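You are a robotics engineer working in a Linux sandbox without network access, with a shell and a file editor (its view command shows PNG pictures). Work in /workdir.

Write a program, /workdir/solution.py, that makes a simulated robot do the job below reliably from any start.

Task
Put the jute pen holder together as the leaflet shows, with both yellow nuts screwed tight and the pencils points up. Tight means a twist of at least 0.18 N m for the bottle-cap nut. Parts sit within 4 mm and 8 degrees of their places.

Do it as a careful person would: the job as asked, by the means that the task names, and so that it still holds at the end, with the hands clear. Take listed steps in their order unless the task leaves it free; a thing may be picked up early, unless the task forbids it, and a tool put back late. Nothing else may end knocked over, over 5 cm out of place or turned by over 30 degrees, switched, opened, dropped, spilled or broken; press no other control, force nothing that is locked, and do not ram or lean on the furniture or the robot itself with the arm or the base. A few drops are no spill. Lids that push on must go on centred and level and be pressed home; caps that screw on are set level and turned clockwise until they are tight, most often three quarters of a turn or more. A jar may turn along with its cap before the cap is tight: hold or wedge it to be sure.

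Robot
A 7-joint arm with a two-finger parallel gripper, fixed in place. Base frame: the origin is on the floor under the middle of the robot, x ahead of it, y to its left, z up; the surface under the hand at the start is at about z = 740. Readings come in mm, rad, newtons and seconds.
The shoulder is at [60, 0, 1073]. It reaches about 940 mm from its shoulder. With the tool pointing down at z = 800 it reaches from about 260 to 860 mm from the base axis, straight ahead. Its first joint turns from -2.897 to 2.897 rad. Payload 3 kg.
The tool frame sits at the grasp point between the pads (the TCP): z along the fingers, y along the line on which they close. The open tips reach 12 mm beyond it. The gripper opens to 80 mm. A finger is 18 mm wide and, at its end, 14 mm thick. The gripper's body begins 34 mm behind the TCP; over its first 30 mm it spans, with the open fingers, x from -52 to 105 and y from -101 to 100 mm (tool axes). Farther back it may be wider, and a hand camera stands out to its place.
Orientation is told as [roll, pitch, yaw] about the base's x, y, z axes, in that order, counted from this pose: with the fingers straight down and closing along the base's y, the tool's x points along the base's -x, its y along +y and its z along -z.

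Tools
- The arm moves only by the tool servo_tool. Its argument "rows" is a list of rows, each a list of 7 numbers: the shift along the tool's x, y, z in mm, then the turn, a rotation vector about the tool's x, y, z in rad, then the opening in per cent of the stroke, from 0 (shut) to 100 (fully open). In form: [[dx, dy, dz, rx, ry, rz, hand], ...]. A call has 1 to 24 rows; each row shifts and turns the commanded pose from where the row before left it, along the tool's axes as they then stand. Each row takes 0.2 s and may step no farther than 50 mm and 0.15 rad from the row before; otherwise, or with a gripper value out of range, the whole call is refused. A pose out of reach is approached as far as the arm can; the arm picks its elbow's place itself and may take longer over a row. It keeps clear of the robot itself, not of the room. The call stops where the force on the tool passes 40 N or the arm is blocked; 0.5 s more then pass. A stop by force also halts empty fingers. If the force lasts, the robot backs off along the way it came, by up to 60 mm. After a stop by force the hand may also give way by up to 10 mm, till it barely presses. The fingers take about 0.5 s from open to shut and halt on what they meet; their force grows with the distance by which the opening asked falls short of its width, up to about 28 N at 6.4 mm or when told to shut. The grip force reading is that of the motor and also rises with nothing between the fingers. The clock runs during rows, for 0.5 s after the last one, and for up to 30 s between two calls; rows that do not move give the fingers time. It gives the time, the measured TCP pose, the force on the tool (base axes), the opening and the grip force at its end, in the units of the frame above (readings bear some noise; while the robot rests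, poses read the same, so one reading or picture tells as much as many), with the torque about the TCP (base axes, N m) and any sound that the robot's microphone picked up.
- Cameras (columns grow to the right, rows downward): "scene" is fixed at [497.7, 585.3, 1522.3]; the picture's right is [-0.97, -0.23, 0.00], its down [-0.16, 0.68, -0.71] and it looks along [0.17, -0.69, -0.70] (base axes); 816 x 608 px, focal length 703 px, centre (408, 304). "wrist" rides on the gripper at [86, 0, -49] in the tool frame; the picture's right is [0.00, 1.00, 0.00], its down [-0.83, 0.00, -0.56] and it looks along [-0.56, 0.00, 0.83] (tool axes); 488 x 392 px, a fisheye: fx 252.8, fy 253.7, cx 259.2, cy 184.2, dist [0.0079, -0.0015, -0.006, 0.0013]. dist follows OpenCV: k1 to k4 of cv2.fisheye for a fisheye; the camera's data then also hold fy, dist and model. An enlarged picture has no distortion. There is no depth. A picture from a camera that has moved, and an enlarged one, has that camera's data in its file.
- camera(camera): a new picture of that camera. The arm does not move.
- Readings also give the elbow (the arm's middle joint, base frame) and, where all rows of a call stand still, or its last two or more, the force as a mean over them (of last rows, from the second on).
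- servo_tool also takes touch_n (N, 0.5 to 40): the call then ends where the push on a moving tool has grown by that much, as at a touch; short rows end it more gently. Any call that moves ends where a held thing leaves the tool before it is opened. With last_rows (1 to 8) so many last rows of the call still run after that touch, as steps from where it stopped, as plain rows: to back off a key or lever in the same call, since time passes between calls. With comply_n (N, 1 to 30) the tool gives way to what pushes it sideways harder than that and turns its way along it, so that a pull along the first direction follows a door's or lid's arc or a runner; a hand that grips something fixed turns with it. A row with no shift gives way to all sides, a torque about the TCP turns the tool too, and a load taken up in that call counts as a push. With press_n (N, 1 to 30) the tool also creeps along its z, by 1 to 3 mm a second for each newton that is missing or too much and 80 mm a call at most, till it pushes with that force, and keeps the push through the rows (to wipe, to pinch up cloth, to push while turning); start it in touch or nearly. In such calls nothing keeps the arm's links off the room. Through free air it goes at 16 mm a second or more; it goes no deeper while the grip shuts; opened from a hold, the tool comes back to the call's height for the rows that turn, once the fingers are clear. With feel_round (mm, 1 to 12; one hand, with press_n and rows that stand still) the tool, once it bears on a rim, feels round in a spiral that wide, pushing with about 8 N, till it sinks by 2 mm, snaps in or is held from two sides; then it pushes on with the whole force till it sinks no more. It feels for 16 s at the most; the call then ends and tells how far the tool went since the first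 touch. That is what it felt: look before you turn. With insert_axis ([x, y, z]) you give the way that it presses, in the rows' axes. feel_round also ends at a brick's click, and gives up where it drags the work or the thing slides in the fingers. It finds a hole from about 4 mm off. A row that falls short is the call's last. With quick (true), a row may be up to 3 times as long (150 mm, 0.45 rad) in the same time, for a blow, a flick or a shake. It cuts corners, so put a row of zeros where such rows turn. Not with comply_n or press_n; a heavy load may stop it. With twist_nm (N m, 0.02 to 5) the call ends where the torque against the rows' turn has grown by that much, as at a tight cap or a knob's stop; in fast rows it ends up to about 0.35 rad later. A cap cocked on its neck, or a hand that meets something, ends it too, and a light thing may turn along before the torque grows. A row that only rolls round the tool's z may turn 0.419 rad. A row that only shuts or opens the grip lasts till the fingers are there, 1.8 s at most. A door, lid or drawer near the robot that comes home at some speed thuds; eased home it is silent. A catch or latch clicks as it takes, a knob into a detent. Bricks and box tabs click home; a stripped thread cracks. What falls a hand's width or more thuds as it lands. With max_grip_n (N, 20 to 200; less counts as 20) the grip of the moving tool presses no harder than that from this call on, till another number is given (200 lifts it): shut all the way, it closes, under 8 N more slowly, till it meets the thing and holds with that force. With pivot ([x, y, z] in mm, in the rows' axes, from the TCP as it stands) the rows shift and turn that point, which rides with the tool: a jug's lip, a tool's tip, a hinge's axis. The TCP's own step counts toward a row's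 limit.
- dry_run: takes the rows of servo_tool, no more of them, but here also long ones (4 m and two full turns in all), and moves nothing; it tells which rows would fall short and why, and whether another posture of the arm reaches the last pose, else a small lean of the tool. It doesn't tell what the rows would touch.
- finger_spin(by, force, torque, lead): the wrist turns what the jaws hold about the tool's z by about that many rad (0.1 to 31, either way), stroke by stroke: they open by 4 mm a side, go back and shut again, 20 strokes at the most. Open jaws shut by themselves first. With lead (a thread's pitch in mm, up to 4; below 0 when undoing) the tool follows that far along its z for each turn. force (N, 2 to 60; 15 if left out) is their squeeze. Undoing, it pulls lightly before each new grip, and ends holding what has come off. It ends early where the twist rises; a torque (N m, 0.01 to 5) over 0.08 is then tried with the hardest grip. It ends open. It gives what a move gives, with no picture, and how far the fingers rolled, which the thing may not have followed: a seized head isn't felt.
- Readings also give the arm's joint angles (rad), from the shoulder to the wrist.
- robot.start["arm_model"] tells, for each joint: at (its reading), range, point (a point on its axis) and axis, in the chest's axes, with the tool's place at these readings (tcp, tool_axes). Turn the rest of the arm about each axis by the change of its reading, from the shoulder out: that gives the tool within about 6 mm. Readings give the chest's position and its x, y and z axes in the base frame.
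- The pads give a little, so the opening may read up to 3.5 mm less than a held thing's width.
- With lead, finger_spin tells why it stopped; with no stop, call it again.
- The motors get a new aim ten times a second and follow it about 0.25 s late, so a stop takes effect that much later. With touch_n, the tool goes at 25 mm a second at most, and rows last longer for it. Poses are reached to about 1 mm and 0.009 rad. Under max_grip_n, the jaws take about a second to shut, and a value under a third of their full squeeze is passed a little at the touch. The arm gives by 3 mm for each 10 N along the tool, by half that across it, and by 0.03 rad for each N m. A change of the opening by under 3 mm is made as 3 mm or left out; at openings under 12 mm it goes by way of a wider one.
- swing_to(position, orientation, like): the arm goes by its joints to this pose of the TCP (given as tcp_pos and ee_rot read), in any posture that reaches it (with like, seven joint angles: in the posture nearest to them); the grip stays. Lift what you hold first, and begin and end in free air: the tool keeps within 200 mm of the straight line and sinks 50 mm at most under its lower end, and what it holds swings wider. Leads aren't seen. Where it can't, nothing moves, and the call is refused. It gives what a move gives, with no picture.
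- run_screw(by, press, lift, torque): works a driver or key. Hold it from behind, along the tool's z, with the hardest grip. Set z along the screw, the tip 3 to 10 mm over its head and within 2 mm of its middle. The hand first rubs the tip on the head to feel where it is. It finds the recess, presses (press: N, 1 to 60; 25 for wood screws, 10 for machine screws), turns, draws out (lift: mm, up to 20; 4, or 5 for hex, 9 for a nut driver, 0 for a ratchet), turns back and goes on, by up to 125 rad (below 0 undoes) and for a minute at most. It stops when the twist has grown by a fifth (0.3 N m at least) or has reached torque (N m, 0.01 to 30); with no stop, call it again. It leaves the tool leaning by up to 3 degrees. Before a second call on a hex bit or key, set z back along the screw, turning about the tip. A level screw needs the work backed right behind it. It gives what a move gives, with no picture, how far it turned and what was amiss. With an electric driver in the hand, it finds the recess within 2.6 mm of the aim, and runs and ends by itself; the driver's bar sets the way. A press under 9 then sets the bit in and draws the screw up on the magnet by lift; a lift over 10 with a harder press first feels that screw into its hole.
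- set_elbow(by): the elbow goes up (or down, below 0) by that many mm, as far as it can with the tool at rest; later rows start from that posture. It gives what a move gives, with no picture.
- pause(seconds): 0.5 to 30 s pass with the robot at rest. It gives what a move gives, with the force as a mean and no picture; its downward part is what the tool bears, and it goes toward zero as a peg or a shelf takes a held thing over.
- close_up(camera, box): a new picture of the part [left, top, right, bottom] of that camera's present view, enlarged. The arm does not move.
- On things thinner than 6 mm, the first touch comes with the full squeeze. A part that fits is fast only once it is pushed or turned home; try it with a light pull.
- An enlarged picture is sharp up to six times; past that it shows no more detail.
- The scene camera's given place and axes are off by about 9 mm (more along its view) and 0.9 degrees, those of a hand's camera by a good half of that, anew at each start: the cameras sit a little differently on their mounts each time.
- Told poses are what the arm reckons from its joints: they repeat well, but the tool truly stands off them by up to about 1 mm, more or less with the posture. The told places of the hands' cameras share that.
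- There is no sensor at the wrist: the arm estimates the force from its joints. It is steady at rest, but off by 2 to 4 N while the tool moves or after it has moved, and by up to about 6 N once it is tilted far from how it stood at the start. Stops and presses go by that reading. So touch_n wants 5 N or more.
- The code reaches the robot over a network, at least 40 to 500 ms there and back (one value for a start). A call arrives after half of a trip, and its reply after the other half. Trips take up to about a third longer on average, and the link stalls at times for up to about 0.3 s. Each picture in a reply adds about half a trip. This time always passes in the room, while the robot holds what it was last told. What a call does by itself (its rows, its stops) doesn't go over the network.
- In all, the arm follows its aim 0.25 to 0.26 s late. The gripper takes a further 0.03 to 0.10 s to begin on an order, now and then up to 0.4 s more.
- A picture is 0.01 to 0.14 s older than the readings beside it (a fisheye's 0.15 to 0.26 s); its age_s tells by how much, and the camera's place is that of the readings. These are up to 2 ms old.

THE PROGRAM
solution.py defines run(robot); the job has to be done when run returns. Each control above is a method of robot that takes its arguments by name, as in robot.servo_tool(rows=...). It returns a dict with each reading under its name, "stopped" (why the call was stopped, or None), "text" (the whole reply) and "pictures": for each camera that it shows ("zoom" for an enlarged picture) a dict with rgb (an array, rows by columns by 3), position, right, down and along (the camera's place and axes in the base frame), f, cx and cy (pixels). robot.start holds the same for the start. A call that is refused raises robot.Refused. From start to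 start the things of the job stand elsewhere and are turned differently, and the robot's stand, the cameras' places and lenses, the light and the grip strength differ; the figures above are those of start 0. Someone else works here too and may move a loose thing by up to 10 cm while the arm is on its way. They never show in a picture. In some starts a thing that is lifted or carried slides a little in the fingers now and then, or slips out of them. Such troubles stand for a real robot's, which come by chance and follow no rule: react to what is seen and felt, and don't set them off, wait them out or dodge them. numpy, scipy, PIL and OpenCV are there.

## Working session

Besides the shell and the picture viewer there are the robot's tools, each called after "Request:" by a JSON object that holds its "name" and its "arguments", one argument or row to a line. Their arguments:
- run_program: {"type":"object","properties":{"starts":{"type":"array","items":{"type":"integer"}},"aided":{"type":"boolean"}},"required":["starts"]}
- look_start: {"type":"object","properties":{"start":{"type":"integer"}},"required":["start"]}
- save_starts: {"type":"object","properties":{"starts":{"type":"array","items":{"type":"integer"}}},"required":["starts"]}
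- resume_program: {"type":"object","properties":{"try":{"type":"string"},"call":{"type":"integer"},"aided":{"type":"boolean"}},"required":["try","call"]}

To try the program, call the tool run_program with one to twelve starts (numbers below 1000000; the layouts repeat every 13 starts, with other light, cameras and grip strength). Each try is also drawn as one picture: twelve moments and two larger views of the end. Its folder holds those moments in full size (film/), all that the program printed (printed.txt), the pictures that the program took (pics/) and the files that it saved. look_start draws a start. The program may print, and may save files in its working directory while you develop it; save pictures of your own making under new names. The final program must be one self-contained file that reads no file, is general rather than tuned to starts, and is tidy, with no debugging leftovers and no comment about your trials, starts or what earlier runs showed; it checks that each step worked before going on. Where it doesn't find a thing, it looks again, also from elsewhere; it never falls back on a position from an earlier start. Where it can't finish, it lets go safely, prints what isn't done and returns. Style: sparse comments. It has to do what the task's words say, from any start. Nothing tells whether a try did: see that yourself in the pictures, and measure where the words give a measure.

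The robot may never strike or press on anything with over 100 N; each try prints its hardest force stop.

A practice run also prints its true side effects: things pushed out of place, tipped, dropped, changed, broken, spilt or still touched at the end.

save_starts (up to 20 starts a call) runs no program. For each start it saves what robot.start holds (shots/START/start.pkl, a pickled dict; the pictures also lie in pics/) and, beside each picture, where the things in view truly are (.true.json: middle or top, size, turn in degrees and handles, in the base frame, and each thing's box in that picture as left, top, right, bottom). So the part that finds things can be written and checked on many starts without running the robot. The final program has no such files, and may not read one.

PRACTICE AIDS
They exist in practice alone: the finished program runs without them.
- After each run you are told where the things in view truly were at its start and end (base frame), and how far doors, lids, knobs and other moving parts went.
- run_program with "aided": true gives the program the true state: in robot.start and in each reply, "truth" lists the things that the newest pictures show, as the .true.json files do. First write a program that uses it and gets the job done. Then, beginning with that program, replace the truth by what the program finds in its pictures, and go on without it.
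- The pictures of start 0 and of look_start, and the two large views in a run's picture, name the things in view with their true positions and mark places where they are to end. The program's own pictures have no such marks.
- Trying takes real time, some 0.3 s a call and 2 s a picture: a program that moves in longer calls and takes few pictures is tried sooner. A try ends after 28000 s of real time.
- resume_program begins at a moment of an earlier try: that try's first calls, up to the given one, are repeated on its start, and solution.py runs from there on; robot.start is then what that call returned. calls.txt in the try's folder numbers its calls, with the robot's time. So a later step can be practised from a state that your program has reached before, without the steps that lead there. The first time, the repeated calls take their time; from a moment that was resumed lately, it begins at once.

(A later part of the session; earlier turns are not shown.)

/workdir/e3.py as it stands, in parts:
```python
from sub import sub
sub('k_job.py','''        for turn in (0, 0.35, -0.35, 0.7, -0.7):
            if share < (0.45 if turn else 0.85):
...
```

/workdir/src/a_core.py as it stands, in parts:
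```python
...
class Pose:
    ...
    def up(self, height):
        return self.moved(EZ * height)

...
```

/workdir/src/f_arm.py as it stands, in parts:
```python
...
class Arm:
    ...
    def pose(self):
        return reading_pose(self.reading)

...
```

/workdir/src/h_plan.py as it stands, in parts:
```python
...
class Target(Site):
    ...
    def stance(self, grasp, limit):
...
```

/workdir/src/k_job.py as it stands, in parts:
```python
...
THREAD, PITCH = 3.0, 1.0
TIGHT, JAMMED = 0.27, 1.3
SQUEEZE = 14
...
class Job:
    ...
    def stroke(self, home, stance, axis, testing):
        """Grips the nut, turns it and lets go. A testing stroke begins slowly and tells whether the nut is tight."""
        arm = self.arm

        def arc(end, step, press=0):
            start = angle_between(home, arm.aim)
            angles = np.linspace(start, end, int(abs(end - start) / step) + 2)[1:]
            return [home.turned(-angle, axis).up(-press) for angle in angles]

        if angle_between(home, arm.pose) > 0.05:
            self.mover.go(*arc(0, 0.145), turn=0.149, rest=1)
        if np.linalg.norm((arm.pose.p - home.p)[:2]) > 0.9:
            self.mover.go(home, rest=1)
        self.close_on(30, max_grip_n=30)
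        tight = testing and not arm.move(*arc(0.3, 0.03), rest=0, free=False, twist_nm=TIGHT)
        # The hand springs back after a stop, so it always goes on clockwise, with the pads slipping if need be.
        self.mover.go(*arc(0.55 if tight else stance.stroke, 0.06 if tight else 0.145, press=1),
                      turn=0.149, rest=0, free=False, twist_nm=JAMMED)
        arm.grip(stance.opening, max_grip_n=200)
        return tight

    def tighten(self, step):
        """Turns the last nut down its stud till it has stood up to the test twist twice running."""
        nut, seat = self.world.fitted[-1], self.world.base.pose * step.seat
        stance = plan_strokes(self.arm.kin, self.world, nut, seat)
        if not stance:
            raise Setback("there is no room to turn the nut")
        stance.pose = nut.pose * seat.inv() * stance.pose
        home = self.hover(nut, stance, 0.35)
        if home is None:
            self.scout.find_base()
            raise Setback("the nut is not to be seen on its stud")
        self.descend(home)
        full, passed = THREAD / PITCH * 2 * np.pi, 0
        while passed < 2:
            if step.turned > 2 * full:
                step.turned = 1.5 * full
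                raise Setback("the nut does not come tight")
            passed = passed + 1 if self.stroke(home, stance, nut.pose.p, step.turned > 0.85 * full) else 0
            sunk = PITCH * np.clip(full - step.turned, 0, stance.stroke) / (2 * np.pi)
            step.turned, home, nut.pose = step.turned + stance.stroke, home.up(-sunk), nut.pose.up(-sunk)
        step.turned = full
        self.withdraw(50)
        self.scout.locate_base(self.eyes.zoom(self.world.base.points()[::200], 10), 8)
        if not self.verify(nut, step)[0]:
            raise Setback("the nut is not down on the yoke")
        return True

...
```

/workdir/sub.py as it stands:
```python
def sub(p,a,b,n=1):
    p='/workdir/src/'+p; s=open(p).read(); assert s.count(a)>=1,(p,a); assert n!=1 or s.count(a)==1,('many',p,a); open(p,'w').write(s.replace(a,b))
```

```bash
cd /workdir && cat src/j_scout.py
```

```text
# ---------------------------------------------------------------- finding things

LYING = rot(EY * 90 * DEG)
KIT = {"yoke": 1, "base": 1, "tall can": 1, "short can": 1, "orange divider": 1, "blue divider": 1,
       "blue pencil": 1, "red pencil": 1, "yellow pencil": 1, "red bangle": 2, "green bangle": 2, "nut": 2, "reel": 2}
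RACK_MATES = ("blue divider", "red pencil", "yellow pencil")
# places to look down on, in the frame of the yoke on its cradle
OVERVIEWS = ((20, -300), (-220, -300), (-220, -40), (30, -60), (290, 0), (270, -280))


def rests(kind):
    """How a part may lie over the table's origin, with the turns to try: as laid out, then as fallen."""
    half, full, one = np.arange(0, 180, 6) * DEG, np.arange(0, 360, 8) * DEG, [0.0]
    if kind.endswith("pencil"):
        return [(Pose((-PENCIL / 2, 0, z), LYING), np.arange(0, 180, 4) * DEG) for z in (18, 3.5)]
    if kind.endswith("divider"):
        return [(Pose(EZ * 4), half[::2]), (Pose((0, DIVIDER / 2, 2), rot(EX * 90 * DEG)), full)]
    if kind.endswith("can"):
        return [(Pose(), one), (Pose((-(TALL if kind == "tall can" else SHORT) / 2, 0, 25), LYING), full)]
    return {"yoke": [(Pose(EZ * 16), half), (Pose(), half)], "base": [(Pose(), full)],
            "reel": [(Pose(), one), (Pose((-REEL / 2, 0, 13.5), LYING), half[::2])],
            "nut": [(Pose(), one), (Pose((-NUT / 2, 0, 15), LYING), half[::2]), (Pose(EZ * NUT, DOWN), one)]
            }.get(kind, [(Pose(), one)])


def middle(thing):
    points = np.vstack([solid.cloud for solid in thing.solids if solid.paint])
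    return thing.pose((points.min(0) + points.max(0)) / 2)


def look_alike_turns(kind):
    """Turns of a part that hardly change its silhouette."""
    if kind.endswith("divider"):
        return [EY * angle for angle in ROUND[::9]]
    return [EX * angle for angle in TWOFOLD[:1 + kind.endswith(("pencil", "can", "nut"))]]


def turned_over(thing):
    centre = Pose(middle(thing), thing.pose.R)
    return thing.at(centre * Pose(R=rot(EY * np.pi)) * centre.inv() * thing.pose)


def right_way_up(thing):
    return turned_over(thing) if thing.pose.R[2, 2] < 0 and len(look_alike_turns(thing.kind)) == 1 else thing


def telltale(thing, views):
    """Speaks for a pose where a pencil's cone is lighter than its surroundings, or a nut's top alone is yellow."""
    scores = []
    for view in views:
        sight = unit(middle(thing) - view.camera.p)
        if thing.kind.endswith("pencil"):
            cone = thing.pose([(0, 0, z) for z in (118.5, 120.5, 122.5, 124.5)])
            side = unit(np.cross(thing.pose.R[:, 2], sight))
            left, centre, right = (view.sample(view.project(cone + side * k)[None]).mean() + 10 for k in (-7, 0, 7))
            scores.append(np.clip(np.log(2 * centre / (left + right)), -0.15, 0.15))
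        elif thing.kind == "nut" and abs(sight @ thing.pose.R[:, 2]) > 0.2:
            top = sight @ thing.pose.R[:, 2] < 0
            face = thing.pose([(8 * np.cos(angle), 8 * np.sin(angle), NUT * top) for angle in ROUND])
            yellow = likeness(view.sample(view.project(face)[None]), "yellow").mean()
            scores.append(0.3 * (yellow if top else 1 - yellow) - 0.3)
    return np.mean(scores or 0)


def match(thing, views, frame, sigma, others, trials=None, reaches=(2.5, 1.2, 0.8), step=1.5):
    """The thing shifted and turned about a frame to fit the views, and how much of its outline fits."""
    relative = frame.inv() * thing.pose
    sights = [Sight(view, thing, lambda x, view=view: (view.camera, frame.nudged(x) * relative),
                    [view.hand, *others], step) for view in views]
    x, share = fit(sights, sigma, trials, reaches)
    return thing.at(frame.nudged(x) * relative), share


class Scout:
    """Finds the parts and keeps the world up to date."""

    def __init__(self, arm, eyes, mover, world):
        self.arm, self.eyes, self.mover, self.world = arm, eyes, mover, world
        self.frame = None
        self.sure = 0.58    # the share of an outline that has to fit
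        self.searches = 0   # how often the missing part has been looked for

    def settle(self, thing, views, reach, *without, height=0.7, extra=()):
        """Fits a resting thing within reach (mm) of where it is thought to be."""
        centre = middle(thing)
        turns = thing.pose.lean > 0.3 or thing.kind in ("base", "yoke") or thing.kind.endswith("divider")
        turn = reach / np.linalg.norm(thing.points() - centre, axis=1).max() * 0.7 if turns else 1e-4
        trials = grid(6, i0=(reach, reach / 8), i1=(reach, reach / 8), i5=(turn * turns, turn / 5))
        fine = views[0].dist is None
        return match(thing, views, Pose(centre), (reach, reach, height, 1e-3, 1e-3, turn),
                     [*self.world.around(centre, thing, *without), *extra], trials,
                     (2.5, 1.2, 0.8) if fine else (4, 3), 1.5 if fine and thing.kind != "base" else 3)

    def overview(self, spot):
        """A wide picture from well above the leaflet."""
        kin, world = self.arm.kin, self.world
        sky, outline = world.skyline(), self.mover.outline()
        for shift, tilt in itertools.product((0, 50, 100, 150), (-20, -8, 4, 16)):
            pose = self.eyes.looking_at(spot, tool_axes(kin.azimuth(spot), tilt * DEG), 400)
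            pose = self.mover.inward(pose.up(max(0, world.table + 295 - pose.p[2])), None, shift)[0]
            joints = kin.posture(pose) if kin.slack(pose) > 15 and sky.room(pose(outline)) > 10 else None
            if joints is not None and world.arm_room(kin.limbs(joints)) > 10 and not world.ill_luck(pose):
                self.mover.travel(pose, joints, 80)
                return [self.eyes.wide()]
        return []

    def first_sight(self):
        """Roughly where the yoke is, from the first pictures or else from a look round."""
        kin, table = self.arm.kin, self.world.table
        pictures = self.arm.robot.start["pictures"]
        scene = View(pictures["scene"])
        scene.clear = np.ones(scene.rgb.shape[:2], bool)
        views = [scene, self.eyes.wrist(pictures["wrist"])]
        heading = kin.azimuth(self.arm.pose.p)
        for turn in (0, 35, -35, 70, -70, 0):
            found = [Chart([view], table, kin.shoulder, 950).find(part("yoke", Pose(EZ * 16)), np.arange(18) * 10 * DEG, 1)[0]
                     for view in views]
            score, pose = max(found, key=lambda pair: pair[0], default=(0, None))
            if score > 0.25:
                return pose
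            views = self.overview(flat(*kin.shoulder[:2], table, heading + turn * DEG)(EX * 480))
        raise Setback("the kit is not to be seen")

    def set_frame(self, yoke):
        frame = flat(*yoke.p[:2], self.world.table, yoke.yaw)
        self.frame = frame.turned(np.pi, frame.p) if frame.inv()(self.arm.kin.shoulder)[1] > 0 else frame
        self.world.middle = self.frame((0, -230, 0))

    def calibrate_on_fingers(self, views):
        eyes = self.eyes
        eyes.correction, _ = fit([self.finger_sight(view) for view in views], [5, 5, 5, 0.003, 0.003, 0.003],
                                 grid(6, i0=(9, 0.75), i1=(9, 0.75), i2=(9, 1.5)), (1.5, 0.8))

    @staticmethod
    def finger_sight(view):
        return Sight(view, Thing("fingers", fingers(view.width, True), view.tool),
                     lambda x: (view.told.nudged(x[:6]), view.tool), step=1.0)

    def finger_views(self, opening):
        self.arm.grip(opening)
        return [self.eyes.zoom(self.arm.pose((0, side * (opening / 2 + 7), 2)), 17) for side in SIDES]

    def calibrate_on_base(self, finger_views):
        """The camera's mounting and the table's height, from the base as seen from all sides."""
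        world, base, views = self.world, self.world.base, []
        for turn, tilt in ((0, -20), (0, 18), (70, 0), (-70, 0), (160, 0)):
            self.mover.vantage(base.pose([(u, 0, 25) for u in (-100, 0, 100)]), 245, turn, tilt, base)
            views += [self.eyes.zoom(base.pose((u, 0, 25)), 80) for u in (-65, 65)]
        sights = [Sight(view, base, lambda x, view=view: (view.told.nudged(x[:6]), base.pose.nudged(x[6:])),
                        [view.hand, *world.around(base.pose.p, base)], 3) for view in views]
        sigma = [5, 5, 5, 0.012, 0.012, 0.012, 10, 10, 10, 1e-3, 1e-3, 0.05]
        x, _ = fit(sights, sigma, None, (8, 5, 2.5), np.r_[self.eyes.correction, np.zeros(6)])
        x, share = fit(sights + [self.finger_sight(view) for view in finger_views], sigma, None, (1.5, 1, 0.8), x)
        if share < 0.5:
            raise Setback("the base does not look the same from all sides")
        self.eyes.correction = x[:6]
        world.table += x[8]

    def chart(self, views, centre, reach, *without):
        chart = Chart(views, self.world.table, centre, reach)
        for thing in self.world.things(*without):
            if thing.solids[0].paint:
                chart.explain(thing)
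        return chart

    def known(self, thing):
        return any(other.kind == thing.kind and np.linalg.norm(middle(other) - middle(thing)) < 11
                   for other in self.world.loose + self.world.fitted)

    def merit(self, score, thing, share, near):
        """How likely a fit is to be the part. Look-alikes lie among the clutter at the bench's outskirts."""
        world, centre = self.world, middle(thing)
        if self.known(thing):
            return 0
        others = [] if thing.kind == "base" else world.around(centre, *world.fixed)
        overlap = -min([0] + [thing.distance(other.points()).min() + 3 for other in others])
        away = min(np.linalg.norm(centre - near), 300) + 4 * max(np.linalg.norm(centre - world.middle) - 400, 0)
        cluttered = (np.linalg.norm(world.clutter - centre[:2], axis=1) < 15).any()
        return 0.7 * score + 1.4 * share - away / 1500 - 0.4 * cluttered - min(0.1 * overlap, 0.4)

    def candidates(self, chart, kind, ways, near, count):
        """Where things of a kind may rest on the table, with their merits, the likeliest first."""
        found = []
        for rest, yaws in ways:
            for score, pose in chart.find(part(kind, rest), yaws, count):
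                if score > 0.15:
                    thing, share = self.settle(part(kind, pose), chart.views, 12, height=0.01)
                    found.append((self.merit(score, thing, share, near), thing))
        return sorted(found, key=lambda pair: -pair[0])

    def leaning(self, kind, views, centre, reach):
        """Scores, fits and shares of a part that may lie on other things or lean against them."""
        others, fine = self.world.things(), views[0].dist is None
        found = tumble(part(kind, Pose()), views, others, np.r_[centre[:2], self.world.table], reach, 3)
        for score, pose in found:
            thing = part(kind, pose)
            centre = middle(thing)
            attitudes = [pose.R @ rot(turn) for turn in look_alike_turns(kind)] if fine else [pose.R]
            if fine and pose is found[0][1] and kind in ("nut", "reel", "short can"):
                attitudes += [np.eye(3), *(rot(EZ * yaw) @ LYING for yaw in ROUND[::4])]
            for attitude in attitudes:
                guess = thing.at(Pose(centre, attitude @ pose.R.T) * pose.moved(-centre))
                seen, share = match(guess, views, Pose(centre), (5, 5, 5, 0.15, 0.15, 0.15), self.world.around(centre),
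                                    None, (6, 4, 2.5, 1.2, 0.8) if fine else (5, 4, 3), 2)
                yield score, right_way_up(seen), share

    def take_stock(self, views, kinds):
        """Fills the world with the likeliest things of these kinds."""
        world = self.world
        world.base, world.loose, world.fixed, world.clutter = None, [], [], np.zeros((0, 2))
        chart = self.chart(views, self.frame((0, -120, 0)), 560)
        for kind in kinds:
            for _ in range(KIT[kind]):
                near = middle(world.loose[-1]) if kind in RACK_MATES and world.loose else world.middle
                found = self.candidates(chart, kind, rests(kind)[:1], near, 7 if kind == "reel" else 3)
                if found and found[0][0] > 0.5:
                    thing = found[0][1]
                    chart.explain(thing)
                    if kind == "base":
                        world.base = thing
                    else:
                        world.loose.append(thing)
                    if kind == "yoke":
                        self.set_frame(thing.pose)
                        world.fixed = [part("cradle", self.frame), self.find_leaflet(views)]
                        chart.explain(world.fixed[-1])
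        if not world.base or not world.fixed:
            raise Setback("the base or the yoke is not to be seen")
        self.map_table(chart)

    def find_leaflet(self, views):
        trials = grid(6, i0=(24, 6), i1=(45, 3), i5=(0.24, 0.015))
        fits = [match(part("leaflet", guess), views, guess, (80, 80, 0.01, 1e-3, 1e-3, 0.3), [], trials, (8, 4, 3), 5)
                for guess in (self.frame * Pose((u, 100, 0)) for u in range(-175, 176, 35))]
        return max(fits, key=lambda pair: pair[1])[0]

    def map_table(self, chart):
        """The wall at the table's far side, the bare wood, and whatever else lies there."""
        world, frame = self.world, self.frame
        wood, seen = chart.layer("wood", 0)
        places = np.stack([chart.x, chart.y, np.full(wood.shape, world.table)], -1)
        u, v, _ = np.moveaxis(frame.inv()(places), -1, 0)
        side = -np.sign(frame.inv()(self.arm.kin.shoulder)[0])

        def edge(outward, band):
            for reach in range(300, 560, 4):
                strip = band & (np.abs(outward - reach - 12) < 12) & (seen > 0.5)
                if strip.sum() > 50 and wood[strip].mean() < 0.15:
                    return reach
            return 560

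        far, front = edge(side * u, np.abs(v + 170) < 170), edge(-v, np.abs(u) < 250)
        wall = box((side * (far + 20), side * (far + 60)), (-1000, 500), (0, 700))
        sill = box((side * (far - 50), side * (far + 20)), (-1000, -front), (270, 350))
        world.walls = [Thing("wall", [wall, sill], frame)]
        top = (side * u < far - 10) & (-v < front - 10) & (v < 220) & (seen > 0.5)
        odd = ndimage.binary_opening(top & ((wood < 0.25) | (chart.layer("beech", 24)[0] > 0.4)), iterations=2)
        world.clutter = places[odd][::3, :2]
        world.unclutter(*world.things())
        world.bare = places[ndimage.binary_erosion(top, iterations=26) & (wood > 0.5)][::17, :2]

    def examine_racks(self):
        """A closer look at the pencils and the dividers, which also tells where their racks are."""
        world = self.world
        for name, rack, turn in (("pencil", "pencil rack", 0), ("divider", "divider rack", -35)):
            things = [thing for thing in world.loose if thing.kind.endswith(name)]
            if things:
                points = np.vstack([thing.points()[::40] for thing in things])
                self.mover.vantage(points, 230, turn, 0, *things)
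                view = self.eyes.zoom(points, 25)
                for thing in things:
                    thing.pose = self.recognise(thing, [view], 12)[0].pose
                centre = np.median([thing.pose(EZ * 64.5 * (name == "pencil")) for thing in things], 0)
                world.fixed.append(part(rack, flat(*centre[:2], world.table, self.frame.yaw)))
                world.unclutter(world.fixed[-1])

    def recognise(self, thing, views, reach):
        """Fits a loose thing in close-ups; a long one may lie either way round."""
        guesses = [thing, turned_over(thing)] if thing.kind == "nut" and telltale(thing, views) < -0.15 else [thing]
        if thing.pose.lean > 0.3 and thing.kind.endswith(("pencil", "can", "divider")):
            guesses = [way.at(way.pose.moved(thing.pose.R[:, 2] * shift))
                       for way in (thing, turned_over(thing)) for shift in (0, -14, 14)]
        seen, share = max((self.settle(guess, views, reach, thing) for guess in guesses),
                          key=lambda pair: pair[1] + telltale(pair[0], views))
        for angle in ROUND[::6] if share < 0.75 else ():
            guess = seen.at(thing.pose.moved(rot(EZ * angle) @ EX * 2 * reach))
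            other, better = self.settle(guess, views, reach, thing)
            if better > share + 0.1:
                seen, share = other, better
        return seen, share

    def face(self, thing, turn):
        """Goes to look at the place where a thing may be."""
        self.world.loose.append(thing)
        try:
            self.mover.vantage(thing.points()[::20], 180, turn, 0, thing)
        finally:
            self.world.loose.pop()

    def confirm(self, guesses):
        """Looks at a place from two sides; takes the part into the world if it is there."""
        world, seen, views = self.world, guesses[0], []
        for turn in (-50, 50):
            try:
                self.face(seen, turn + 60 * (self.searches - 1))
            except Setback:
                continue
            views.append(self.eyes.zoom(seen.points()[::20], 30))
        if not views:
            return False
        level = [guess for guess in guesses if np.sin(2 * guess.pose.lean) < 0.02]
        fits = [(*self.recognise(guess, views, 14), 0) for guess in level]
        if not any(share > 0.8 for _, share, _ in fits):
            fits += [(thing, share, 0.06) for _, thing, share in self.leaning(seen.kind, views, middle(seen), 70)]
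        seen, share, freedom = max(fits, key=lambda fit: fit[1] - fit[2] + telltale(fit[0], views))
        if share - freedom < self.sure or self.known(seen):
            return False
        world.loose.append(seen)
        world.unclutter(seen)
        return True

    def suspects(self, kind, views, spot, near):
        """Where a missing part may be, the likeliest first: on the table, on the slab, or anyhow."""
        base, raised = self.world.base, [(rest.up(SLAB), yaws) for rest, yaws in rests(kind)]
        ranked = self.candidates(self.chart(views, base.pose.p, 150, base), kind, raised, near, 3)
        ranked = [pair for pair in ranked if np.isfinite(cast([base], middle(pair[1]) + EZ * 99, -EZ[None])[0])]
        ranked += self.candidates(self.chart(views, spot, 330), kind, rests(kind), near, 5)
        ranked += [(self.merit(*fit, near) - 0.3, fit[1]) for fit in self.leaning(kind, views, spot, 200)]
        return [thing for merit, thing in sorted(ranked, key=lambda pair: -pair[0]) if merit > 0.7 / self.searches]

    def search(self, kind, near):
        """Looks for a missing part from more and more places."""
        near = np.r_[near[:2], self.world.table]
        spots = sorted((self.frame((u, v, 0)) for u, v in OVERVIEWS), key=lambda spot: np.linalg.norm(spot - near))
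        aside = rot(EZ * self.arm.kin.azimuth(near)) @ EY * 70
        self.searches += 1
        views, tried = self.overview(near - aside), []
        for spot in (near + aside, *spots):
            views += self.overview(spot)
            found = views and self.suspects(kind, views[-3:], spot, near)
            for _ in range(3):
                found = [thing for thing in found if all(np.linalg.norm(middle(thing) - p) > 20 for p in tried)]
                if found:
                    tried.append(middle(found[0]))
                    if self.confirm([thing for thing in found if np.linalg.norm(middle(thing) - tried[-1]) < 45]):
                        self.searches = 0
                        return
        raise Setback(f"the {kind} is not to be found")

    def find_base(self):
        world = self.world
        views = self.overview(world.base.pose.p)
        chart = self.chart(views, world.base.pose.p, 280, world.base, *world.fitted)
        found = views and self.candidates(chart, "base", rests("base"), world.base.pose.p, 2)
        if not found:
            raise Setback("the base is not to be found")
        world.move_base(found[0][1].pose)
        points = world.base.points()[::100]
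        self.mover.vantage(points, 245, 0, 0, world.base, *world.fitted)
        self.locate_base(self.eyes.zoom(points, 20), 14)

    def locate_base(self, view, reach, *extra):
        """Refines the base's place; tells whether it was seen."""
        seen, share = self.settle(self.world.base, [view], reach, extra=extra)
        if share > 0.35:
            self.world.move_base(flat(*seen.pose.p[:2], self.world.table, seen.pose.yaw))
        return share > 0.35

    def survey(self):
        world, eyes = self.world, self.eyes
        self.set_frame(self.first_sight())
        views = [view for u, v in OVERVIEWS for view in self.overview(self.frame((u, v, 0)))]
        gains = white_balance(views)
        eyes.gains = eyes.gains * gains
        for view in views:
            view.rgb *= gains
        finger_views = self.finger_views(80) + self.finger_views(30)
        self.calibrate_on_fingers(finger_views)
        self.take_stock([eyes.correct(view) for view in views], list(KIT)[:4])
        self.calibrate_on_base(finger_views)
        self.take_stock([eyes.correct(view) for view in views], KIT)
        self.examine_racks()
```

```bash
cd /workdir && cat mock.py replay.py t_tw.py an.py | head -150
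```

```text
exec(open('/workdir/replay.py').read())
class Mock:
    class Refused(Exception): pass
    def __init__(s,job):
        s.job=job; s.pose=job.arm.pose; s.q=job.arm.joints; s.w=job.arm.width; s.obj=None; s.tz=0; s.n=0
        job.arm.robot=job.eyes.robot=s
    def rd(s):
        q=s.job.arm.kin.solve(s.pose,s.q); s.q=s.q if q is None else q; s.n+=1
        g=s.obj is not None and s.w<s.obj
        return {'tcp_pos':s.pose.p.tolist(),'ee_rot':Rotation.from_matrix(s.pose.R@DOWN).as_euler('xyz').tolist(),'joint angles':list(s.q),'grip_width':s.obj if g else s.w,'grasp_force':28*g,'stopped':None,'force':[0,0,0],'torque':[0,0,s.tz*g],'text':''}
    def servo_tool(s,rows,**k):
        assert 1<=len(rows)<=24
        for r in rows:
            assert np.linalg.norm(r[:3])<=50 and np.linalg.norm(r[3:6])<=0.15 and 0<=r[6]<=100
            s.pose=s.pose.nudged(np.array(r)); s.w=r[6]*.8
        return s.rd()
    def swing_to(s,position,orientation,like):
        s.pose=reading_pose(dict(tcp_pos=position,ee_rot=orientation)); s.q=np.array(like); return s.rd()
exec(open('/workdir/dev.py').read())
import time,re
_z=open('/workdir/src/z_dev.py').read()
exec(_z[_z.index('def _rich'):_z.index('def _stock')]); import pickle as _pk
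def rundir(tag): return sorted(glob.glob('/workdir/runs/'+(tag[:-1] if tag[-1]=='/' else tag+'*')))[-1]
def load_run(tag):
    V,F=pickle.load(open(rundir(tag)+'/fits.pkl','rb')); return V,F
def view_of(d,corr=None,gains=None):
    pic=dict(d['pic']); pic['rgb']=cv2.imdecode(np.frombuffer(d['jpg'],np.uint8),1)
    v=View(pic); v.rgb*=d['gains'] if gains is None else gains; v.tool=Pose(*d['tool']); v.width=d['width']; v.hand=Thing('hand',PALM+fingers(v.width),v.tool)
    v.camera=v.told.nudged(d['corr'] if corr is None else corr)
    if v.dist is not None: v.clear=v.uncovered([v.hand])
    return v
def job_of(tag,call=None):
    fs=sorted(glob.glob(rundir(tag)+'/state*.pkl'))
    f=fs[0] if call is None else [f for f in fs if int(f[-8:-4])<=call][-1]
    return _restore(None,open(f,'rb').read())
def wides(tag):
    V,F=load_run(tag); job=job_of(tag)
    return job,[view_of(V[k],job.eyes.correction,job.eyes.gains) for k in sorted(V) if 0<k<40 and V[k]['pic'].get('model')=='fisheye']
import sys,re,glob,numpy as np
allr=[]
for r in sorted(sum([glob.glob('runs/'+a+'*') for a in sys.argv[1:]],[])):
    cur=None; Ts=[]
    for l in open(r+'/log.txt'):
        if 'strokes c' in l: st=float(l.split()[-1]); tilt=l.split('tilt')[1].split()[0]; cur=[]; ang=0
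        m=re.search(r' T \[.*?,.*?,(.*?)\]',l)
        if m and 'stopped' not in l: Ts.append(float(m[1]))
        if 'grip (16' in l: gf=l.split('->')[1].split()[1]
        if ' twist ' in l and cur is not None:
            k=l.split()[-1]; cur.append((ang,k,Ts[-2]-Ts[-1])); ang+=st if k!='T' else 31.5
        if ('tight after' in l or 'SETBACK' in l) and cur:
            if len(cur)>4:
                free=[d for a,k,d in cur if a+st<1040]; allr+=free
                print(r[-7:],f'g{gf} t{tilt:>3} s{st:.0f} free {np.mean(free):.2f}',' '.join(f'{a:.0f}{k}({d:.2f})' for a,k,d in cur if k!='.')[:130])
            cur=None
print(np.mean(allr),np.std(allr),np.max(allr))
import sys,re
import numpy as np
num=lambda s:np.array([float(x) for x in re.findall(r'-?\d+\.?\d*',s)])
for r in sys.argv[1:]:
    print('#####',r); out=''; last=None; best={}
    def flush():
        global out,best
        for (c,k),(sh,e) in best.items(): out+=f' {k[:1] if k!=kind else ""}{int(sh*100)}'+(f'(e{e:.1f})' if e>1.6 else '')
        best={}
    for l in open(f'runs/{r}/log.txt'):
        if not l.startswith('['): continue
        c=int(l[1:5]); b=l[14:].strip()
        if b.startswith('fit '):
            k=b[4:].split(' sh ')[0].strip(); sh=float(b.split(' sh ')[1][:4])
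            if best and c!=list(best)[0][0]: flush()
            last=(c,k) if sh>best.get((c,k),(-1,))[0]+(0.1 if (c,k) in best else 0) else None
            if last: best[last]=(sh,0)
            continue
        if b.startswith('truth err'):
            if last: e=np.linalg.norm(num(b.split('tilt')[0])); best[last]=(best[last][0],min(e,best[last][1] or 99))
            continue
        flush()
        if '=== STEP' in b: print(out); kind=b.split(' the ')[1].split(' [')[0]; out=f'{c:4d} {"TIGHTEN" if "tighten" in b else kind:14s}'
        elif b.startswith('plan '): out+=' '+re.sub(r' w\d+ at.*tilt (\S+) pick.*rm (\S+) slack',r' t\1 rm\2 sl',b[5:])+':'
        elif b.startswith('put'): out+=' |put '+re.sub(r'.*\] (c\S+) .* rm (\S+) lift ',r'\1 rm\2 l',b)+':'
        elif b.startswith('move STOP') and 'touch' in b: out+=f' STOP{num(b)[2]:.0f}'
        elif b.startswith('passed'): out+=' >'
        elif b.startswith('lowered'): out+=' low'+b.split()[2]
        elif b.startswith('traced'): out+=' '+b.split()[1]
        elif b.startswith('STATE surveyed'): out=out[:19]
        elif b.startswith('twist'): out+=' '+b[6:]
        elif any(k in b for k in ('SETBACK','SEARCH','SOUND','stopped:','tight after','sideways','blockers','CONFIRM','planning','FORCED','touch error')): out+=' <'+b[:130 if 'CONFIRM' in b else 70]+'>'
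    flush(); print(out)
```

```bash
cd /workdir && python t_tw.py 023 024
```

```text
start52 g30.4 t -0 s140 free 0.01 980-(0.16) 1120T(0.24) 1152T(0.17)
start52 g29.9 t-20 s120 free 0.00 960-(-0.04) 1080T(0.28) 1112T(0.31)
start53 g23.9 t  0 s140 free -0.01 980-(0.04) 1120T(0.06) 1152T(0.13)
start53 g23.9 t-20 s120 free -0.02 960-(-0.04) 1080T(0.27) 1112T(0.33)
start54 g26.0 t -0 s140 free -0.01 980-(0.20) 1120T(0.20) 1152T(0.56)
start55 g33.0 t -0 s140 free -0.00 980-(0.19) 1120T(0.17) 1152T(0.31)
start55 g33.6 t-20 s120 free 0.01 960-(0.20) 1080T(0.09) 1112T(0.08)
start56 g26.2 t 10 s140 free 0.00 980-(0.02) 1120T(0.38) 1152T(0.29)
start56 g26.2 t-20 s60 free 0.00 960-(0.00) 1020-(0.26) 1080T(0.20) 1112T(0.23)
start57 g26.5 t -0 s140 free 0.01 980-(0.40) 1120T(0.35) 1152T(0.31)
start57 g26.9 t-20 s120 free -0.01 960-(0.28) 1080T(0.25) 1112T(0.26)
start59 g25.7 t -0 s140 free -0.00 980-(0.22) 1120T(0.40) 1152T(0.45)
start59 g25.2 t-20 s120 free 0.00 960-(0.14) 1080T(0.37) 1112T(0.37)
start62 g21.6 t 10 s140 free 0.03 980-(0.23) 1120T(0.27) 1152T(0.22)
start62 g22.4 t-20 s90 free 0.00 990-(0.06) 1080-(0.23) 1170T(0.39) 1202T(0.42)
start63 g26.5 t  0 s140 free 0.04 980-(-0.10) 1120T(0.09) 1152T(0.40)
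start63 g26.6 t-20 s120 free 0.04 960-(0.28) 1080T(0.46) 1112T(-0.04)
start64 g28.0 t -0 s140 free 0.01 980-(0.17) 1120T(0.14) 1152T(0.68)
start64 g26.8 t-20 s120 free 0.00 960-(0.15) 1080T(0.23) 1112T(0.34)
start65 g25.7 t  0 s140 free 0.01 980-(0.26) 1120T(0.14) 1152T(-0.01)
start65 g25.9 t-20 s120 free 0.01 960-(0.15) 1080T(0.29) 1112-(0.42) 1232T(0.32) 1263-(0.26) 1383T(0.27) 1414-(0.20) 1534-(0.21) 1654-(0.41) 1774T(0.28) 1806-(0.20)
start66 g33.0 t -0 s140 free 0.00 980-(0.14) 1120T(0.20) 1152T(0.00)
start66 g33.0 t-20 s120 free 0.00 960-(0.07) 1080T(0.40) 1112T(0.15)
start67 g27.5 t  0 s140 free 0.03 980T(0.02) 1012-(0.33) 1152T(0.34) 1183T(0.51)
start67 g26.4 t-20 s120 free -0.05 960-(0.10) 1080T(0.53) 1112T(0.33)
start68 g31.8 t -0 s140 free -0.02 980-(0.15) 1120T(0.12) 1152T(0.12)
start68 g32.5 t-20 s120 free -0.01 960-(0.14) 1080-(0.54) 1200T(0.48) 1232T(0.54)
start69 g29.3 t 10 s140 free 0.03 980-(0.36) 1120-(0.17) 1260T(0.35) 1292T(0.32)
start69 g29.6 t-20 s60 free 0.02 960-(0.01) 1020-(0.12) 1080T(0.02) 1112T(0.12)
start70 g27.3 t -0 s140 free 0.00 980-(0.48) 1120T(0.15) 1152T(0.48)
start70 g27.5 t-20 s120 free -0.01 960-(0.23) 1080T(0.22) 1112T(0.27)
start71 g27.2 t -0 s140 free 0.01 980-(0.30) 1120T(0.24) 1152T(0.26)
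start71 g27.4 t-20 s120 free -0.00 960-(0.03) 1080T(0.31) 1112T(0.29)
start72 g27.0 t -0 s140 free -0.00 980-(0.35) 1120T(0.20) 1152T(0.20)
start72 g27.3 t-20 s120 free -0.01 960-(-0.03) 1080T(0.17) 1112T(0.16)
start73 g31.7 t  0 s140 free -0.00 980-(0.13) 1120T(0.04) 1152T(0.30)
start74 g21.4 t  0 s140 free -0.01 980-(0.32) 1120T(0.20) 1152T(0.14)
start74 g22.0 t-20 s120 free -0.00 960-(0.16) 1080-(0.14) 1200T(0.30) 1232T(0.31)
start76 g27.7 t -0 s140 free -0.03 980-(0.53) 1120T(0.35) 1152T(0.28)
start76 g25.6 t-20 s120 free -0.02 960-(0.23) 1080T(0.11) 1112T(0.09)
0.0014999999999999994 0.052269733115829095 0.19
```

```bash
cd /workdir && cp -r src src_bak7 && python - <<'P'
from sub import sub
sub('k_job.py','TIGHT, JAMMED = 0.27, 1.3','TIGHT, JAMMED, SHORT_STROKE = 0.23, 1.3, 0.55')
sub('k_job.py','arc(0.55 if tight else','arc(SHORT_STROKE if tight else')
sub('k_job.py','''            passed = passed + 1 if self.stroke(home, stance, nut.pose.p, step.turned > 0.85 * full) else 0
            sunk = PITCH * np.clip(full - step.turned, 0, stance.stroke) / (2 * np.pi)
            step.turned, home, nut.pose = step.turned + stance.stroke, home.up(-sunk), nut.pose.up(-sunk)
''','''            passed = passed + 1 if self.stroke(home, stance, nut.pose.p, step.turned > 1.02 * full) else 0
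            angle = SHORT_STROKE if passed else stance.stroke
            sunk = PITCH * np.clip(full - step.turned, 0, angle) / (2 * np.pi)
            step.turned, home, nut.pose = step.turned + angle, home.up(-sunk), nut.pose.up(-sunk)
''')
P
python an.py 024_start72 024_start74 | cut -c1-700
```

```text
##### 024_start72

   0 short can      c0.0+0.0 t-0 rm12.0 sl 74: 99 <stopped: stopped in row 2: the held thing left the tool; the commanded> <stopped: stopped in row 2: the held thing left the tool; the commanded> <FORCED drop short can from 58> <!!! SETBACK the short can slipped out>
  76 short can      <SEARCH short can [498.99 580.41 834.1 ]> 99 <CONFIRM True short can [499.7 581.1 775.7] tilt 0 TRUTH [([500.0, 581.0, 775.0], -122.0, 0)]> False
  89 short can      c0.0+0.0 t-0 rm12.0 sl 75: 98 |put c0.0 rm12.0 l0: 98 b82 98 b86 96 > low17.9 98 True
 115 tall can       c0.6+0.5 t25 rm12.0 sl 32: 98 |put c0.2 rm12.0 l0: 94 b85 88(e2.5) b87 85(e2.8) > low16.8 97 True
 141 reel           c0.1+0.0 t-10 rm12.0 sl 190: 86 |put c2.1 rm8.5 l0: 86 b82 80 b96 78 > low18.1 96(e1.6) True
 168 reel           STOPOVER c10.1+10.2 t-46 rm2.8 sl 7: 100 93 |put c0.3 rm8.8 l0: <FORCED drop reel from 162> <SOUND heard: thud> <!!! SETBACK the reel slipped out>
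 184 reel           <SEARCH reel [705.6  619.55 918.12]> 94 <CONFIRM True reel [765.2 385.2 753.9] tilt 90 TRUTH [([576.0, 478.0, 775.0], 41.0, 0), ([765.0, 385.0, 754.0], -18.0, 90)]> False
 198 reel           <planning rough=True True 2.8s> STOPOVER c7.0+3.6 t-0 rm8.5 sl 35: 95 <stopped: stopped in row 8: the arm was blocked; the commanded pose is > STOP18 <!!! SETBACK the hand met something on its way down>
 205 reel           <planning rough=True True 2.7s> STOPOVER c7.0+3.8 t-0 rm8.7 sl 47: 95 <stopped: stopped in row 4: the arm was blocked; the commanded pose is > <stopped: stopped in row 3: the arm was blocked; the commanded pose is > STOP41 <!!! SETBACK the hand met something on its way down>
 213 reel           <planning rough=True True 4.4s> STOPOVER c8.8+3.1 t78 rm2.2 sl 48: 96 <stopped: stopped in row 7: the arm was blocked; the commanded pose is > STOP15 <!!! SETBACK the hand met something on its way down>
 221 reel           <planning rough=True True 5.1s> STOPOVER c8.1+4.4 t-0 rm8.3 sl 33: 97 85 |put c12.0 rm12.0 l0: 87 low13.0
 243 reel           c4.6+0.4 t40 rm9.3 sl 159: 95 |put c0.3 rm8.1 l0: 66 b71 76 b61 77 > low18.1 92 True
 272 yoke           c2.6+1.0 t-0 rm1.9 sl 132: 81 |put c0.5 rm6.7 l0: <FORCED drop yoke from 137> <SOUND heard: thud> <!!! SETBACK the yoke slipped out>
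 289 yoke           <SEARCH yoke [649.44 345.61 880.83]> 71 <CONFIRM True yoke [646.1 351.  752.8] tilt 11 TRUTH [([646.0, 351.0, 752.0], -103.0, 11)]> False
 303 yoke           <planning rough=True True 1.6s> STOPOVER c9.0+5.4 t-34 rm1.3 sl 238: 82 93 |put c8.4 rm12.0 l0: 93 STOP1 low0.2
 326 yoke           c4.4+1.2 t16 rm12.0 sl 35: 77 |put c0.8 rm12.0 l0: 70 b73 77 t97(e1.8) 75 > 75 s77 78 > 78 b66 61 > low52.0 71 True
 363 nut            c0.1+0.1 t-10 rm12.0 sl 112: 100 <stopped: stopped in row 1: the force on the tool passed its limit at 4> <FORCED drop nut from 44> <!!! SETBACK the nut slipped out>
 377 nut            <SEARCH nut [347.81 254.09 791.54]> 100 <CONFIRM True nut [347.8 253.9 746.9] tilt 0 TRUTH [([377.0, 386.0, 747.0], 40.0, 0)]> False
 392 nut            c0.1+0.1 t-10 rm12.0 sl 113: 100 |put c0.0 rm7.1 l0: 100 b85 98 b71 93 > STOP0 low59.2 98 True
 417 TIGHTEN        91 . . . . . . . - <stopped: stopped in row 3: the torque grew by the amount asked; the co> T <stopped: stopped in row 2: the torque grew by the amount asked; the co> T b67 91 <tight after 1080>
 469 nut            c0.1+0.1 t-10 rm8.7 sl 224: 100 |put c0.1 rm7.4 l0: <FORCED drop nut from 159> <SOUND heard: thud> <!!! SETBACK the nut slipped out>
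 483 nut            <SEARCH nut [377.3  385.83 906.26]> 100 <CONFIRM True nut [377.7 385.6 746.7] tilt 0 TRUTH [([377.0, 385.0, 747.0], 40.0, 0)]> False
 497 nut            c0.1+0.1 t-10 rm12.0 sl 223: 100 |put c0.3 rm7.4 l0: 100 b96 98 b98 89 > STOP0 low59.4 92 True
 522 TIGHTEN        77 . . . . . . . . - <stopped: stopped in row 3: the torque grew by the amount asked; the co> T <stopped: stopped in row 8: the torque grew by the amount asked; the co> T b90 94 <tight after 1080>
 579 red bangle     c0.1+0.0 t-10 rm12.0 sl 184: 85 |put c5.9 rm3.9 l36: 78 b88 70 t98 62 > low92.8 38 True
 606 green bangle   c0.4+0.5 t-20 rm12.0 sl 33: 3 <SEARCH green bangle [315.39  58.6  746.25]> 79 <CONFIRM True green bangle [328.8 -33.4 745.8] tilt 0 TRUTH [([731.0, 22.0, 746.0], -91.0, 0), ([329.0, -33.0, 746.0], 83.0, 0)]> False
 628 green bangle   c0.4+0.3 t-20 rm12.0 sl 41: 79 |put c0.4 rm3.6 l0: 77 b85 70 s91 57 > low57.2 46(e9.3) b92 61 True
 658 green bangle   c0.1+0.0 t-10 rm11.2 sl 89: 88 |put c4.3 rm4.1 l24: 75 b91 66 t96 67 > low93.3 40 True
 684 red bangle     c0.1+0.3 t-10 rm6.5 sl 137: 77 |put c0.4 rm7.2 l0: 72 b93 63 s93 48 > low69.0 33 True
 711 orange divider c0.6+0.6 t10 rm12.0 sl 35: 96 |put c0.5 rm2.5 l0: 90 b71 96 s96 94(e1.8) > low48.0 90 True
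 738 blue divider   c0.9+1.1 t-30 rm12.0 sl 32: 99 |put c1.3 rm4.7 l0: 90 b61 90 o86 87 > 67 o71 57 > low47.6 46 True
 773 red pencil     c0.0+1.4 t54 rm2.4 sl 210: 97 |put c1.7 rm12.0 l0: 92 b89 75 b89 81 > STOP2 low20.6 87 True
 801 yellow pencil  c1.2+0.5 t46 rm3.1 sl 173: 87 |put c0.2 rm9.7 l0: 94(e2.4) b99 91(e2.3) b92 88(e1.7) > STOP3 low22.1 87(e3.3) True
 832 blue pencil    c0.0+0.5 t54 rm3.0 sl 238: 97 |put c0.1 rm8.1 l0: 91 b80 81 b76 68 > STOP2 low21.0 81 True
##### 024_start74

   0 short can      c0.0+0.0 t-0 rm12.0 sl 158: 96 |put c0.0 rm12.0 l0: 96 b89 99 b84 96 > low18.3 92 True
  82 tall can       c0.1+0.1 t10 rm12.0 sl 58: 97
  87 tall can       c0.1+0.1 t10 rm12.0 sl 59: 99 |put c0.0 rm12.0 l0: 95 b83 98 b90 95 > low18.4 96 True
 110 reel           c0.3+0.1 t18 rm12.0 sl 102: 91 |put c0.3 rm10.4 l0: 79 b84(e1.7) 82 b67(e1.8) 80 > low18.2 88 True
 136 reel           STOPOVER c7.1+8.1 t-46 rm2.5 sl 4: 100 97 |put c0.3 rm11.1 l0: 99 low0.5
 158 reel           c0.1+0.0 t-10 rm12.0 sl 107: 86 |put c2.3 rm9.7 l0: 81 b73(e1.6) 80 b98 77 > low18.4 96 True
 185 yoke           c2.6+0.4 t-0 rm5.5 sl 71: 84 |put c0.9 rm5.8 l0: 72 b73 74 t92(e1.9) 74 > 72 s100 80 > 82 b81 69 > low52.7 71 True
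 222 nut            c0.1+0.1 t-10 rm12.0 sl 103: 100 |put c0.0 rm4.0 l0: 95 b88 98 b82(e1.6) 96 > STOP1 low59.8 97 True
 248 TIGHTEN        94 . . . . . . . - <stopped: stopped in row 8: the torque grew by the amount asked; the co> T <stopped: stopped in row 10: the torque grew by the amount asked; the c> T b85 91 <tight after 1080>
 301 nut            c0.1+0.0 t-10 rm12.0 sl 151: 100 |put c0.1 rm7.4 l0: 92 b78(e1.9) 94 b96(e2.2) STOP-1 79(e2.0) > low60.6 97 True
 326 TIGHTEN        98 . . . . . . . . - - <stopped: stopped in row 2: the torque grew by the amount asked; the co> T <stopped: stopped in row 3: the torque grew by the amount asked; the co> T b91(e1.9) 94 <tight after 1080>
 388 red bangle     c0.1+0.0 t-10 rm12.0 sl 166: 91 |put c6.2 rm3.4 l36: 62 b89 64 t97 59 > low92.2 46 True
 415 green bangle   c0.4+0.0 t-20 rm12.0 sl 112: 85 |put c0.3 rm3.8 l0: 80 b73 75 s97 64 > low57.2 50 True
 442 green bangle   c0.1+0.2 t-10 rm8.8 sl 207: 85 |put c4.2 rm4.4 l24: 77 b87 75 t91 70 > low92.8 68 True
 469 red bangle     c0.1+0.0 t-10 rm12.0 sl 223: 86 |put c0.3 rm6.5 l0: 64 b72 54 s95 51 > low69.2 47 True
 496 orange divider c0.8+1.6 t18 rm12.0 sl 16: 97 |put c1.0 rm1.9 l0: 83 b76 83 s96 86 > STOP3 low49.7 96 True
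 523 blue divider   c1.4+2.0 t-38 rm12.0 sl 16: 98 |put c0.5 rm4.4 l0: 91 b67 92 o71(e1.8) 78 > 68 o67 51 > low47.6 36 True
 556 red pencil     c1.0+0.4 t54 rm3.5 sl 141: 95 <FORCED drop red pencil from 64> <!!! SETBACK the red pencil slipped out>
 569 red pencil     <SEARCH red pencil [727.65  41.99 803.89]> 92 <CONFIRM True red pencil [730.1  42.9 757.8] tilt 90 TRUTH [([731.0, 40.0, 758.0], 176.0, 90)]> False
 584 red pencil     c0.2+0.9 t62 rm2.3 sl 129: 93 |put c1.1 rm7.1 l0: 92 b68(e3.0) 76 b84(e2.4) 80 > STOP2 low21.1 93(e2.3) True
 611 yellow pencil  c1.4+3.9 t70 rm1.1 sl 145: 90 |put c0.1 rm12.0 l0: 72 b67(e2.6) 72 b64(e2.2) STOP7 <touch error 0.4> 64 b61(e2.1) STOP7 <touch error 0.3> 63 b61(e2.2) STOP7 <touch error 0.3> 70 b59(e2.0) STOP6 <touch error 0.8> 71(e2.1) b62(e1.9) STOP6 <touch error 0.5> 57(e2.6) b62(e2.2) STOP6 <touch error 0.8> 59(e1.9) b60(e2.1) STOP6 <touch error 0.7> 55(e2.0) b59(e2.1) STOP6 <touch error 0.9> 52(e3.6) b61(e2.1) STOP7 <touch error 0.4> 51(e3.5) b64(e2.2) STOP6 <touch error 0.6> <!!! SETBACK the yellow pencil does not pass the base>
 678 yellow pencil  |put c0.1 rm12.0 l0: 53(e3.3) b62(e2.4) 48(e3.6) b65(e2.0) STOP6 <touch error 0.9> 50(e4.3) b64(e2.0) STOP7 <touch error 0.3> 46(e5.0) b66(e1.9) STOP7 <touch error 0.2> 47(e4.8) b67(e2.1) STOP7 <touch error 0.2> 46(e5.0) b69(e2.0) STOP7 <touch error 0.2> 43(e5.0) b67(e2.1) STOP7 <touch error 0.2> 46(e4.7) b68(e2.1) STOP6 <touch error 0.6> 41(e4.9) b68(e2.0) STOP7 <touch error 0.5> 75(e2.5) b69(e1.9) <!!! SETBACK the yellow pencil has slid in the fingers>
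 723 yellow pencil  |put c2.8 rm12.0 l4: 84(e2.4) STOP1 low8.6
 733 yellow pencil  c6.2+0.1 t62 rm12.0 sl 219: 99 |put c0.1 rm12.0 l0: 92 b73(e2.6) 84 b70(e1.9) 82(e2.0) > low21.3 91 True
 760 blue pencil    c0.0+0.4 t54 rm3.3 sl 161: 96 |put c0.1 rm12.0 l0: 71 b66(e1.9) 72(e1.7) b66(e1.9) 74 > STOP2 low21.4 85(e1.9) True
```

```bash
cd /workdir && awk '/^\[ *(36[3-9]|37[0-7]) /' runs/024_start72/log.txt | cut -c1-260; echo; awk '/^\[ *(19[89]|20[0-9]|21[0-9]|22[0-9]) /' runs/024_start72/log.txt | cut -c1-240
```

```text
[ 363  537.0]     fit yoke           sh 0.71 d [0.43 0.35 0.37] deg [ 0.3 -0.2  0.1] 0.2s
[ 363  537.0]         truth err [-0.6   0.46  1.22] tilt 0 mine 0.3
[ 363  537.0]   traced True
[ 363  537.0] === STEP fit the nut [105.  16.  60.]
[ 363  537.0] STATE nut
[ 363  537.0]   plan c0.1+0.1 w30 at [ 0.  0. 12.] tilt -10 pick hd 146 roll -0 op 44 rm 12.0 slack 112
[ 367  542.6]     fit nut            sh 1.00 d [ 0.81 -0.55 -0.86] deg [-0.  0.  0.] 0.0s
[ 369  546.5]       move ok err [ 0.09 -0.45  0.14] mrad [-4. -3. -1.] F [0.0, 0.8, 1.2] touch
[ 370  547.3]   stopped: stopped in row 1: the force on the tool passed its limit at 40 N (the readings are from after the stop); the commanded pose is now the measured one F [0.0, 1.1, 1.1] T [-0.06, -0.04, -0.01]
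[ 371  548.3]       grip (16,) -> 29.0 41.2 F [-0.1, 1.3, 1.1]
[ 373  550.8] FORCED drop nut from 44
[ 374  551.9]       grip (37.0,) -> 37.0 0.1 F [-0.3, 2.8, -0.4]
[ 375  553.1]       grip (16.0,) -> 16.0 0.0 F [-0.2, 2.8, -0.3]
[ 376  554.0]       grip (16.0,) -> 16.0 0.0 F [-0.2, 2.9, -0.4]
[ 376  554.0] !!! SETBACK the nut slipped out
[ 377  555.2]       grip (38,) -> 38.1 0.1 F [-0.2, 2.9, -0.3]
[ 377  555.2] === STEP fit the nut [105.  16.  60.]
[ 377  555.2] STATE nut
[ 377  555.2]   SEARCH nut [347.81 254.09 791.54]

[ 198  283.8]     fit reel           sh 0.94 d [-1.26 -1.09  0.08] deg [ 0.  -0.   2.2] 0.1s
[ 198  283.8]         truth err [ 0.24  0.26 -0.07] tilt 90 mine 90.0
[ 198  283.8]   CONFIRM True reel [765.2 385.2 753.9] tilt 90 TRUTH [([576.0, 478.0, 775.0], 41.0, 0), ([765.0, 385.0, 754.0], -18.0, 90)]
[ 198  283.8]   traced False
[ 198  283.8] === STEP fit the reel [105.  16.  18.]
[ 198  283.8] STATE reel
[ 198  283.8]   planning rough=True True 2.8s
[ 198  283.8]   plan STOPOVER c7.0+3.6 w34 at [ 0.  0. 17.] tilt -0 pick hd 88 roll 0 op 48 rm 8.5 slack 35
[ 202  292.1]     fit reel           sh 0.95 d [ 0.08 -0.4  -0.59] deg [-0.   0.  -0.2] 0.1s
[ 202  292.1]         truth err [ 0.32 -0.14 -0.66] tilt 90 mine 90.0
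[ 204  295.7]   stopped: stopped in row 8: the arm was blocked; the commanded pose is now the measured one F [0.7, 1.8, 1.8] T [-0.02, 0.22, -0.16]
[ 204  295.7]       move STOP err [ 1.56  0.53 17.54] mrad [ 1. -3. -1.] F [0.7, 1.8, 1.8] touch
[ 204  295.7] !!! SETBACK the hand met something on its way down
[ 204  295.7]       at [765.9 385.7 773.7] q [ 0.61  1.14 -0.13  1.11 -0.25  0.68  1.06]
[ 205  298.4]       move ok err [-0.07 -0.42  0.69] mrad [ 0. -2.  0.] F [-1.2, 0.4, 0.9] touch
[ 205  298.4] === STEP fit the reel [105.  16.  18.]
[ 205  298.4] STATE reel
[ 205  298.4]   planning rough=True True 2.7s
[ 205  298.4]   plan STOPOVER c7.0+3.8 w34 at [ 0.  0. 17.] tilt -0 pick hd -92 roll -0 op 48 rm 8.7 slack 47
[ 210  309.2]     fit reel           sh 0.95 d [-0.55  0.46 -0.29] deg [-0.   0.  -0.1] 0.0s
[ 210  309.2]         truth err [-0.23  0.31 -0.95] tilt 90 mine 90.0
[ 211  310.8]   stopped: stopped in row 4: the arm was blocked; the commanded pose is now the measured one F [-1.7, 0.7, 1.3] T [0.03, -0.07, -0.08]
[ 211  310.8]       move STOP err [1.12 0.15 2.5 ] mrad [ 7. -4.  2.] F [-1.7, 0.7, 1.3] 
[ 212  311.8]   stopped: stopped in row 3: the arm was blocked; the commanded pose is now the measured one F [-1.0, 1.1, 1.5] T [0.03, 0.0, -0.13]
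[ 212  311.8]       move STOP err [ 2.72  0.44 41.43] mrad [ 9. -5.  1.] F [-1.0, 1.1, 1.5] touch
[ 212  311.8] !!! SETBACK the hand met something on its way down
[ 212  311.8]       at [766.1 386.2 797.1] q [ 0.65  1.06 -0.17  1.24 -0.46  0.56 -1.88]
[ 213  313.8]       move ok err [-0.13  0.03  0.38] mrad [0. 0. 0.] F [-1.1, 2.0, 2.1] touch
[ 213  313.8] === STEP fit the reel [105.  16.  18.]
[ 213  313.8] STATE reel
[ 213  313.8]   planning rough=True True 4.4s
[ 213  313.8]   plan STOPOVER c8.8+3.1 w26 at [-9.  0. 36.] tilt 78 pick hd 178 roll -20 op 40 rm 2.2 slack 48
[ 218  324.0]     fit reel           sh 0.96 d [ 0.63 -0.45  0.87] deg [ 0.  -0.   0.1] 0.1s
[ 218  324.0]         truth err [ 0.4  -0.13 -0.08] tilt 90 mine 90.0
[ 220  327.4]   stopped: stopped in row 7: the arm was blocked; the commanded pose is now the measured one F [-0.3, 1.8, 3.4] T [-0.07, 0.1, -0.26]
[ 220  327.4]       move STOP err [-3.79  2.48 15.1 ] mrad [-0.  3. -4.] F [-0.3, 1.8, 3.4] touch
[ 220  327.4] !!! SETBACK the hand met something on its way down
[ 220  327.4]       at [763.2 406.3 780.7] q [ 0.58  1.09 -0.07  1.24 -0.14  0.43 -0.62]
[ 221  330.0]       move ok err [ 0.22 -0.74  1.32] mrad [-0.  0.  1.] F [-0.9, 0.4, 0.7] touch
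[ 221  330.0] === STEP fit the reel [105.  16.  18.]
[ 221  330.0] STATE reel
[ 221  330.0]   planning rough=True True 5.1s
[ 221  330.0]   plan STOPOVER c8.1+4.4 w34 at [ 6. -2. 17.] tilt -0 pick hd 88 roll 15 op 48 rm 8.3 slack 33
[ 226  340.9]     fit reel           sh 0.97 d [-0.44  0.16  0.11] deg [-0.   0.  -0.5] 0.1s
[ 226  340.9]         truth err [-0.04  0.02  0.03] tilt 90 mine 90.0
[ 228  345.4]       move ok err [0.39 0.31 0.48] mrad [-0. -0.  4.] F [-1.4, 0.2, 1.8] touch
[ 229  346.5]       grip (20,) -> 33.9 40.8 F [-0.9, 0.3, 4.7]
```

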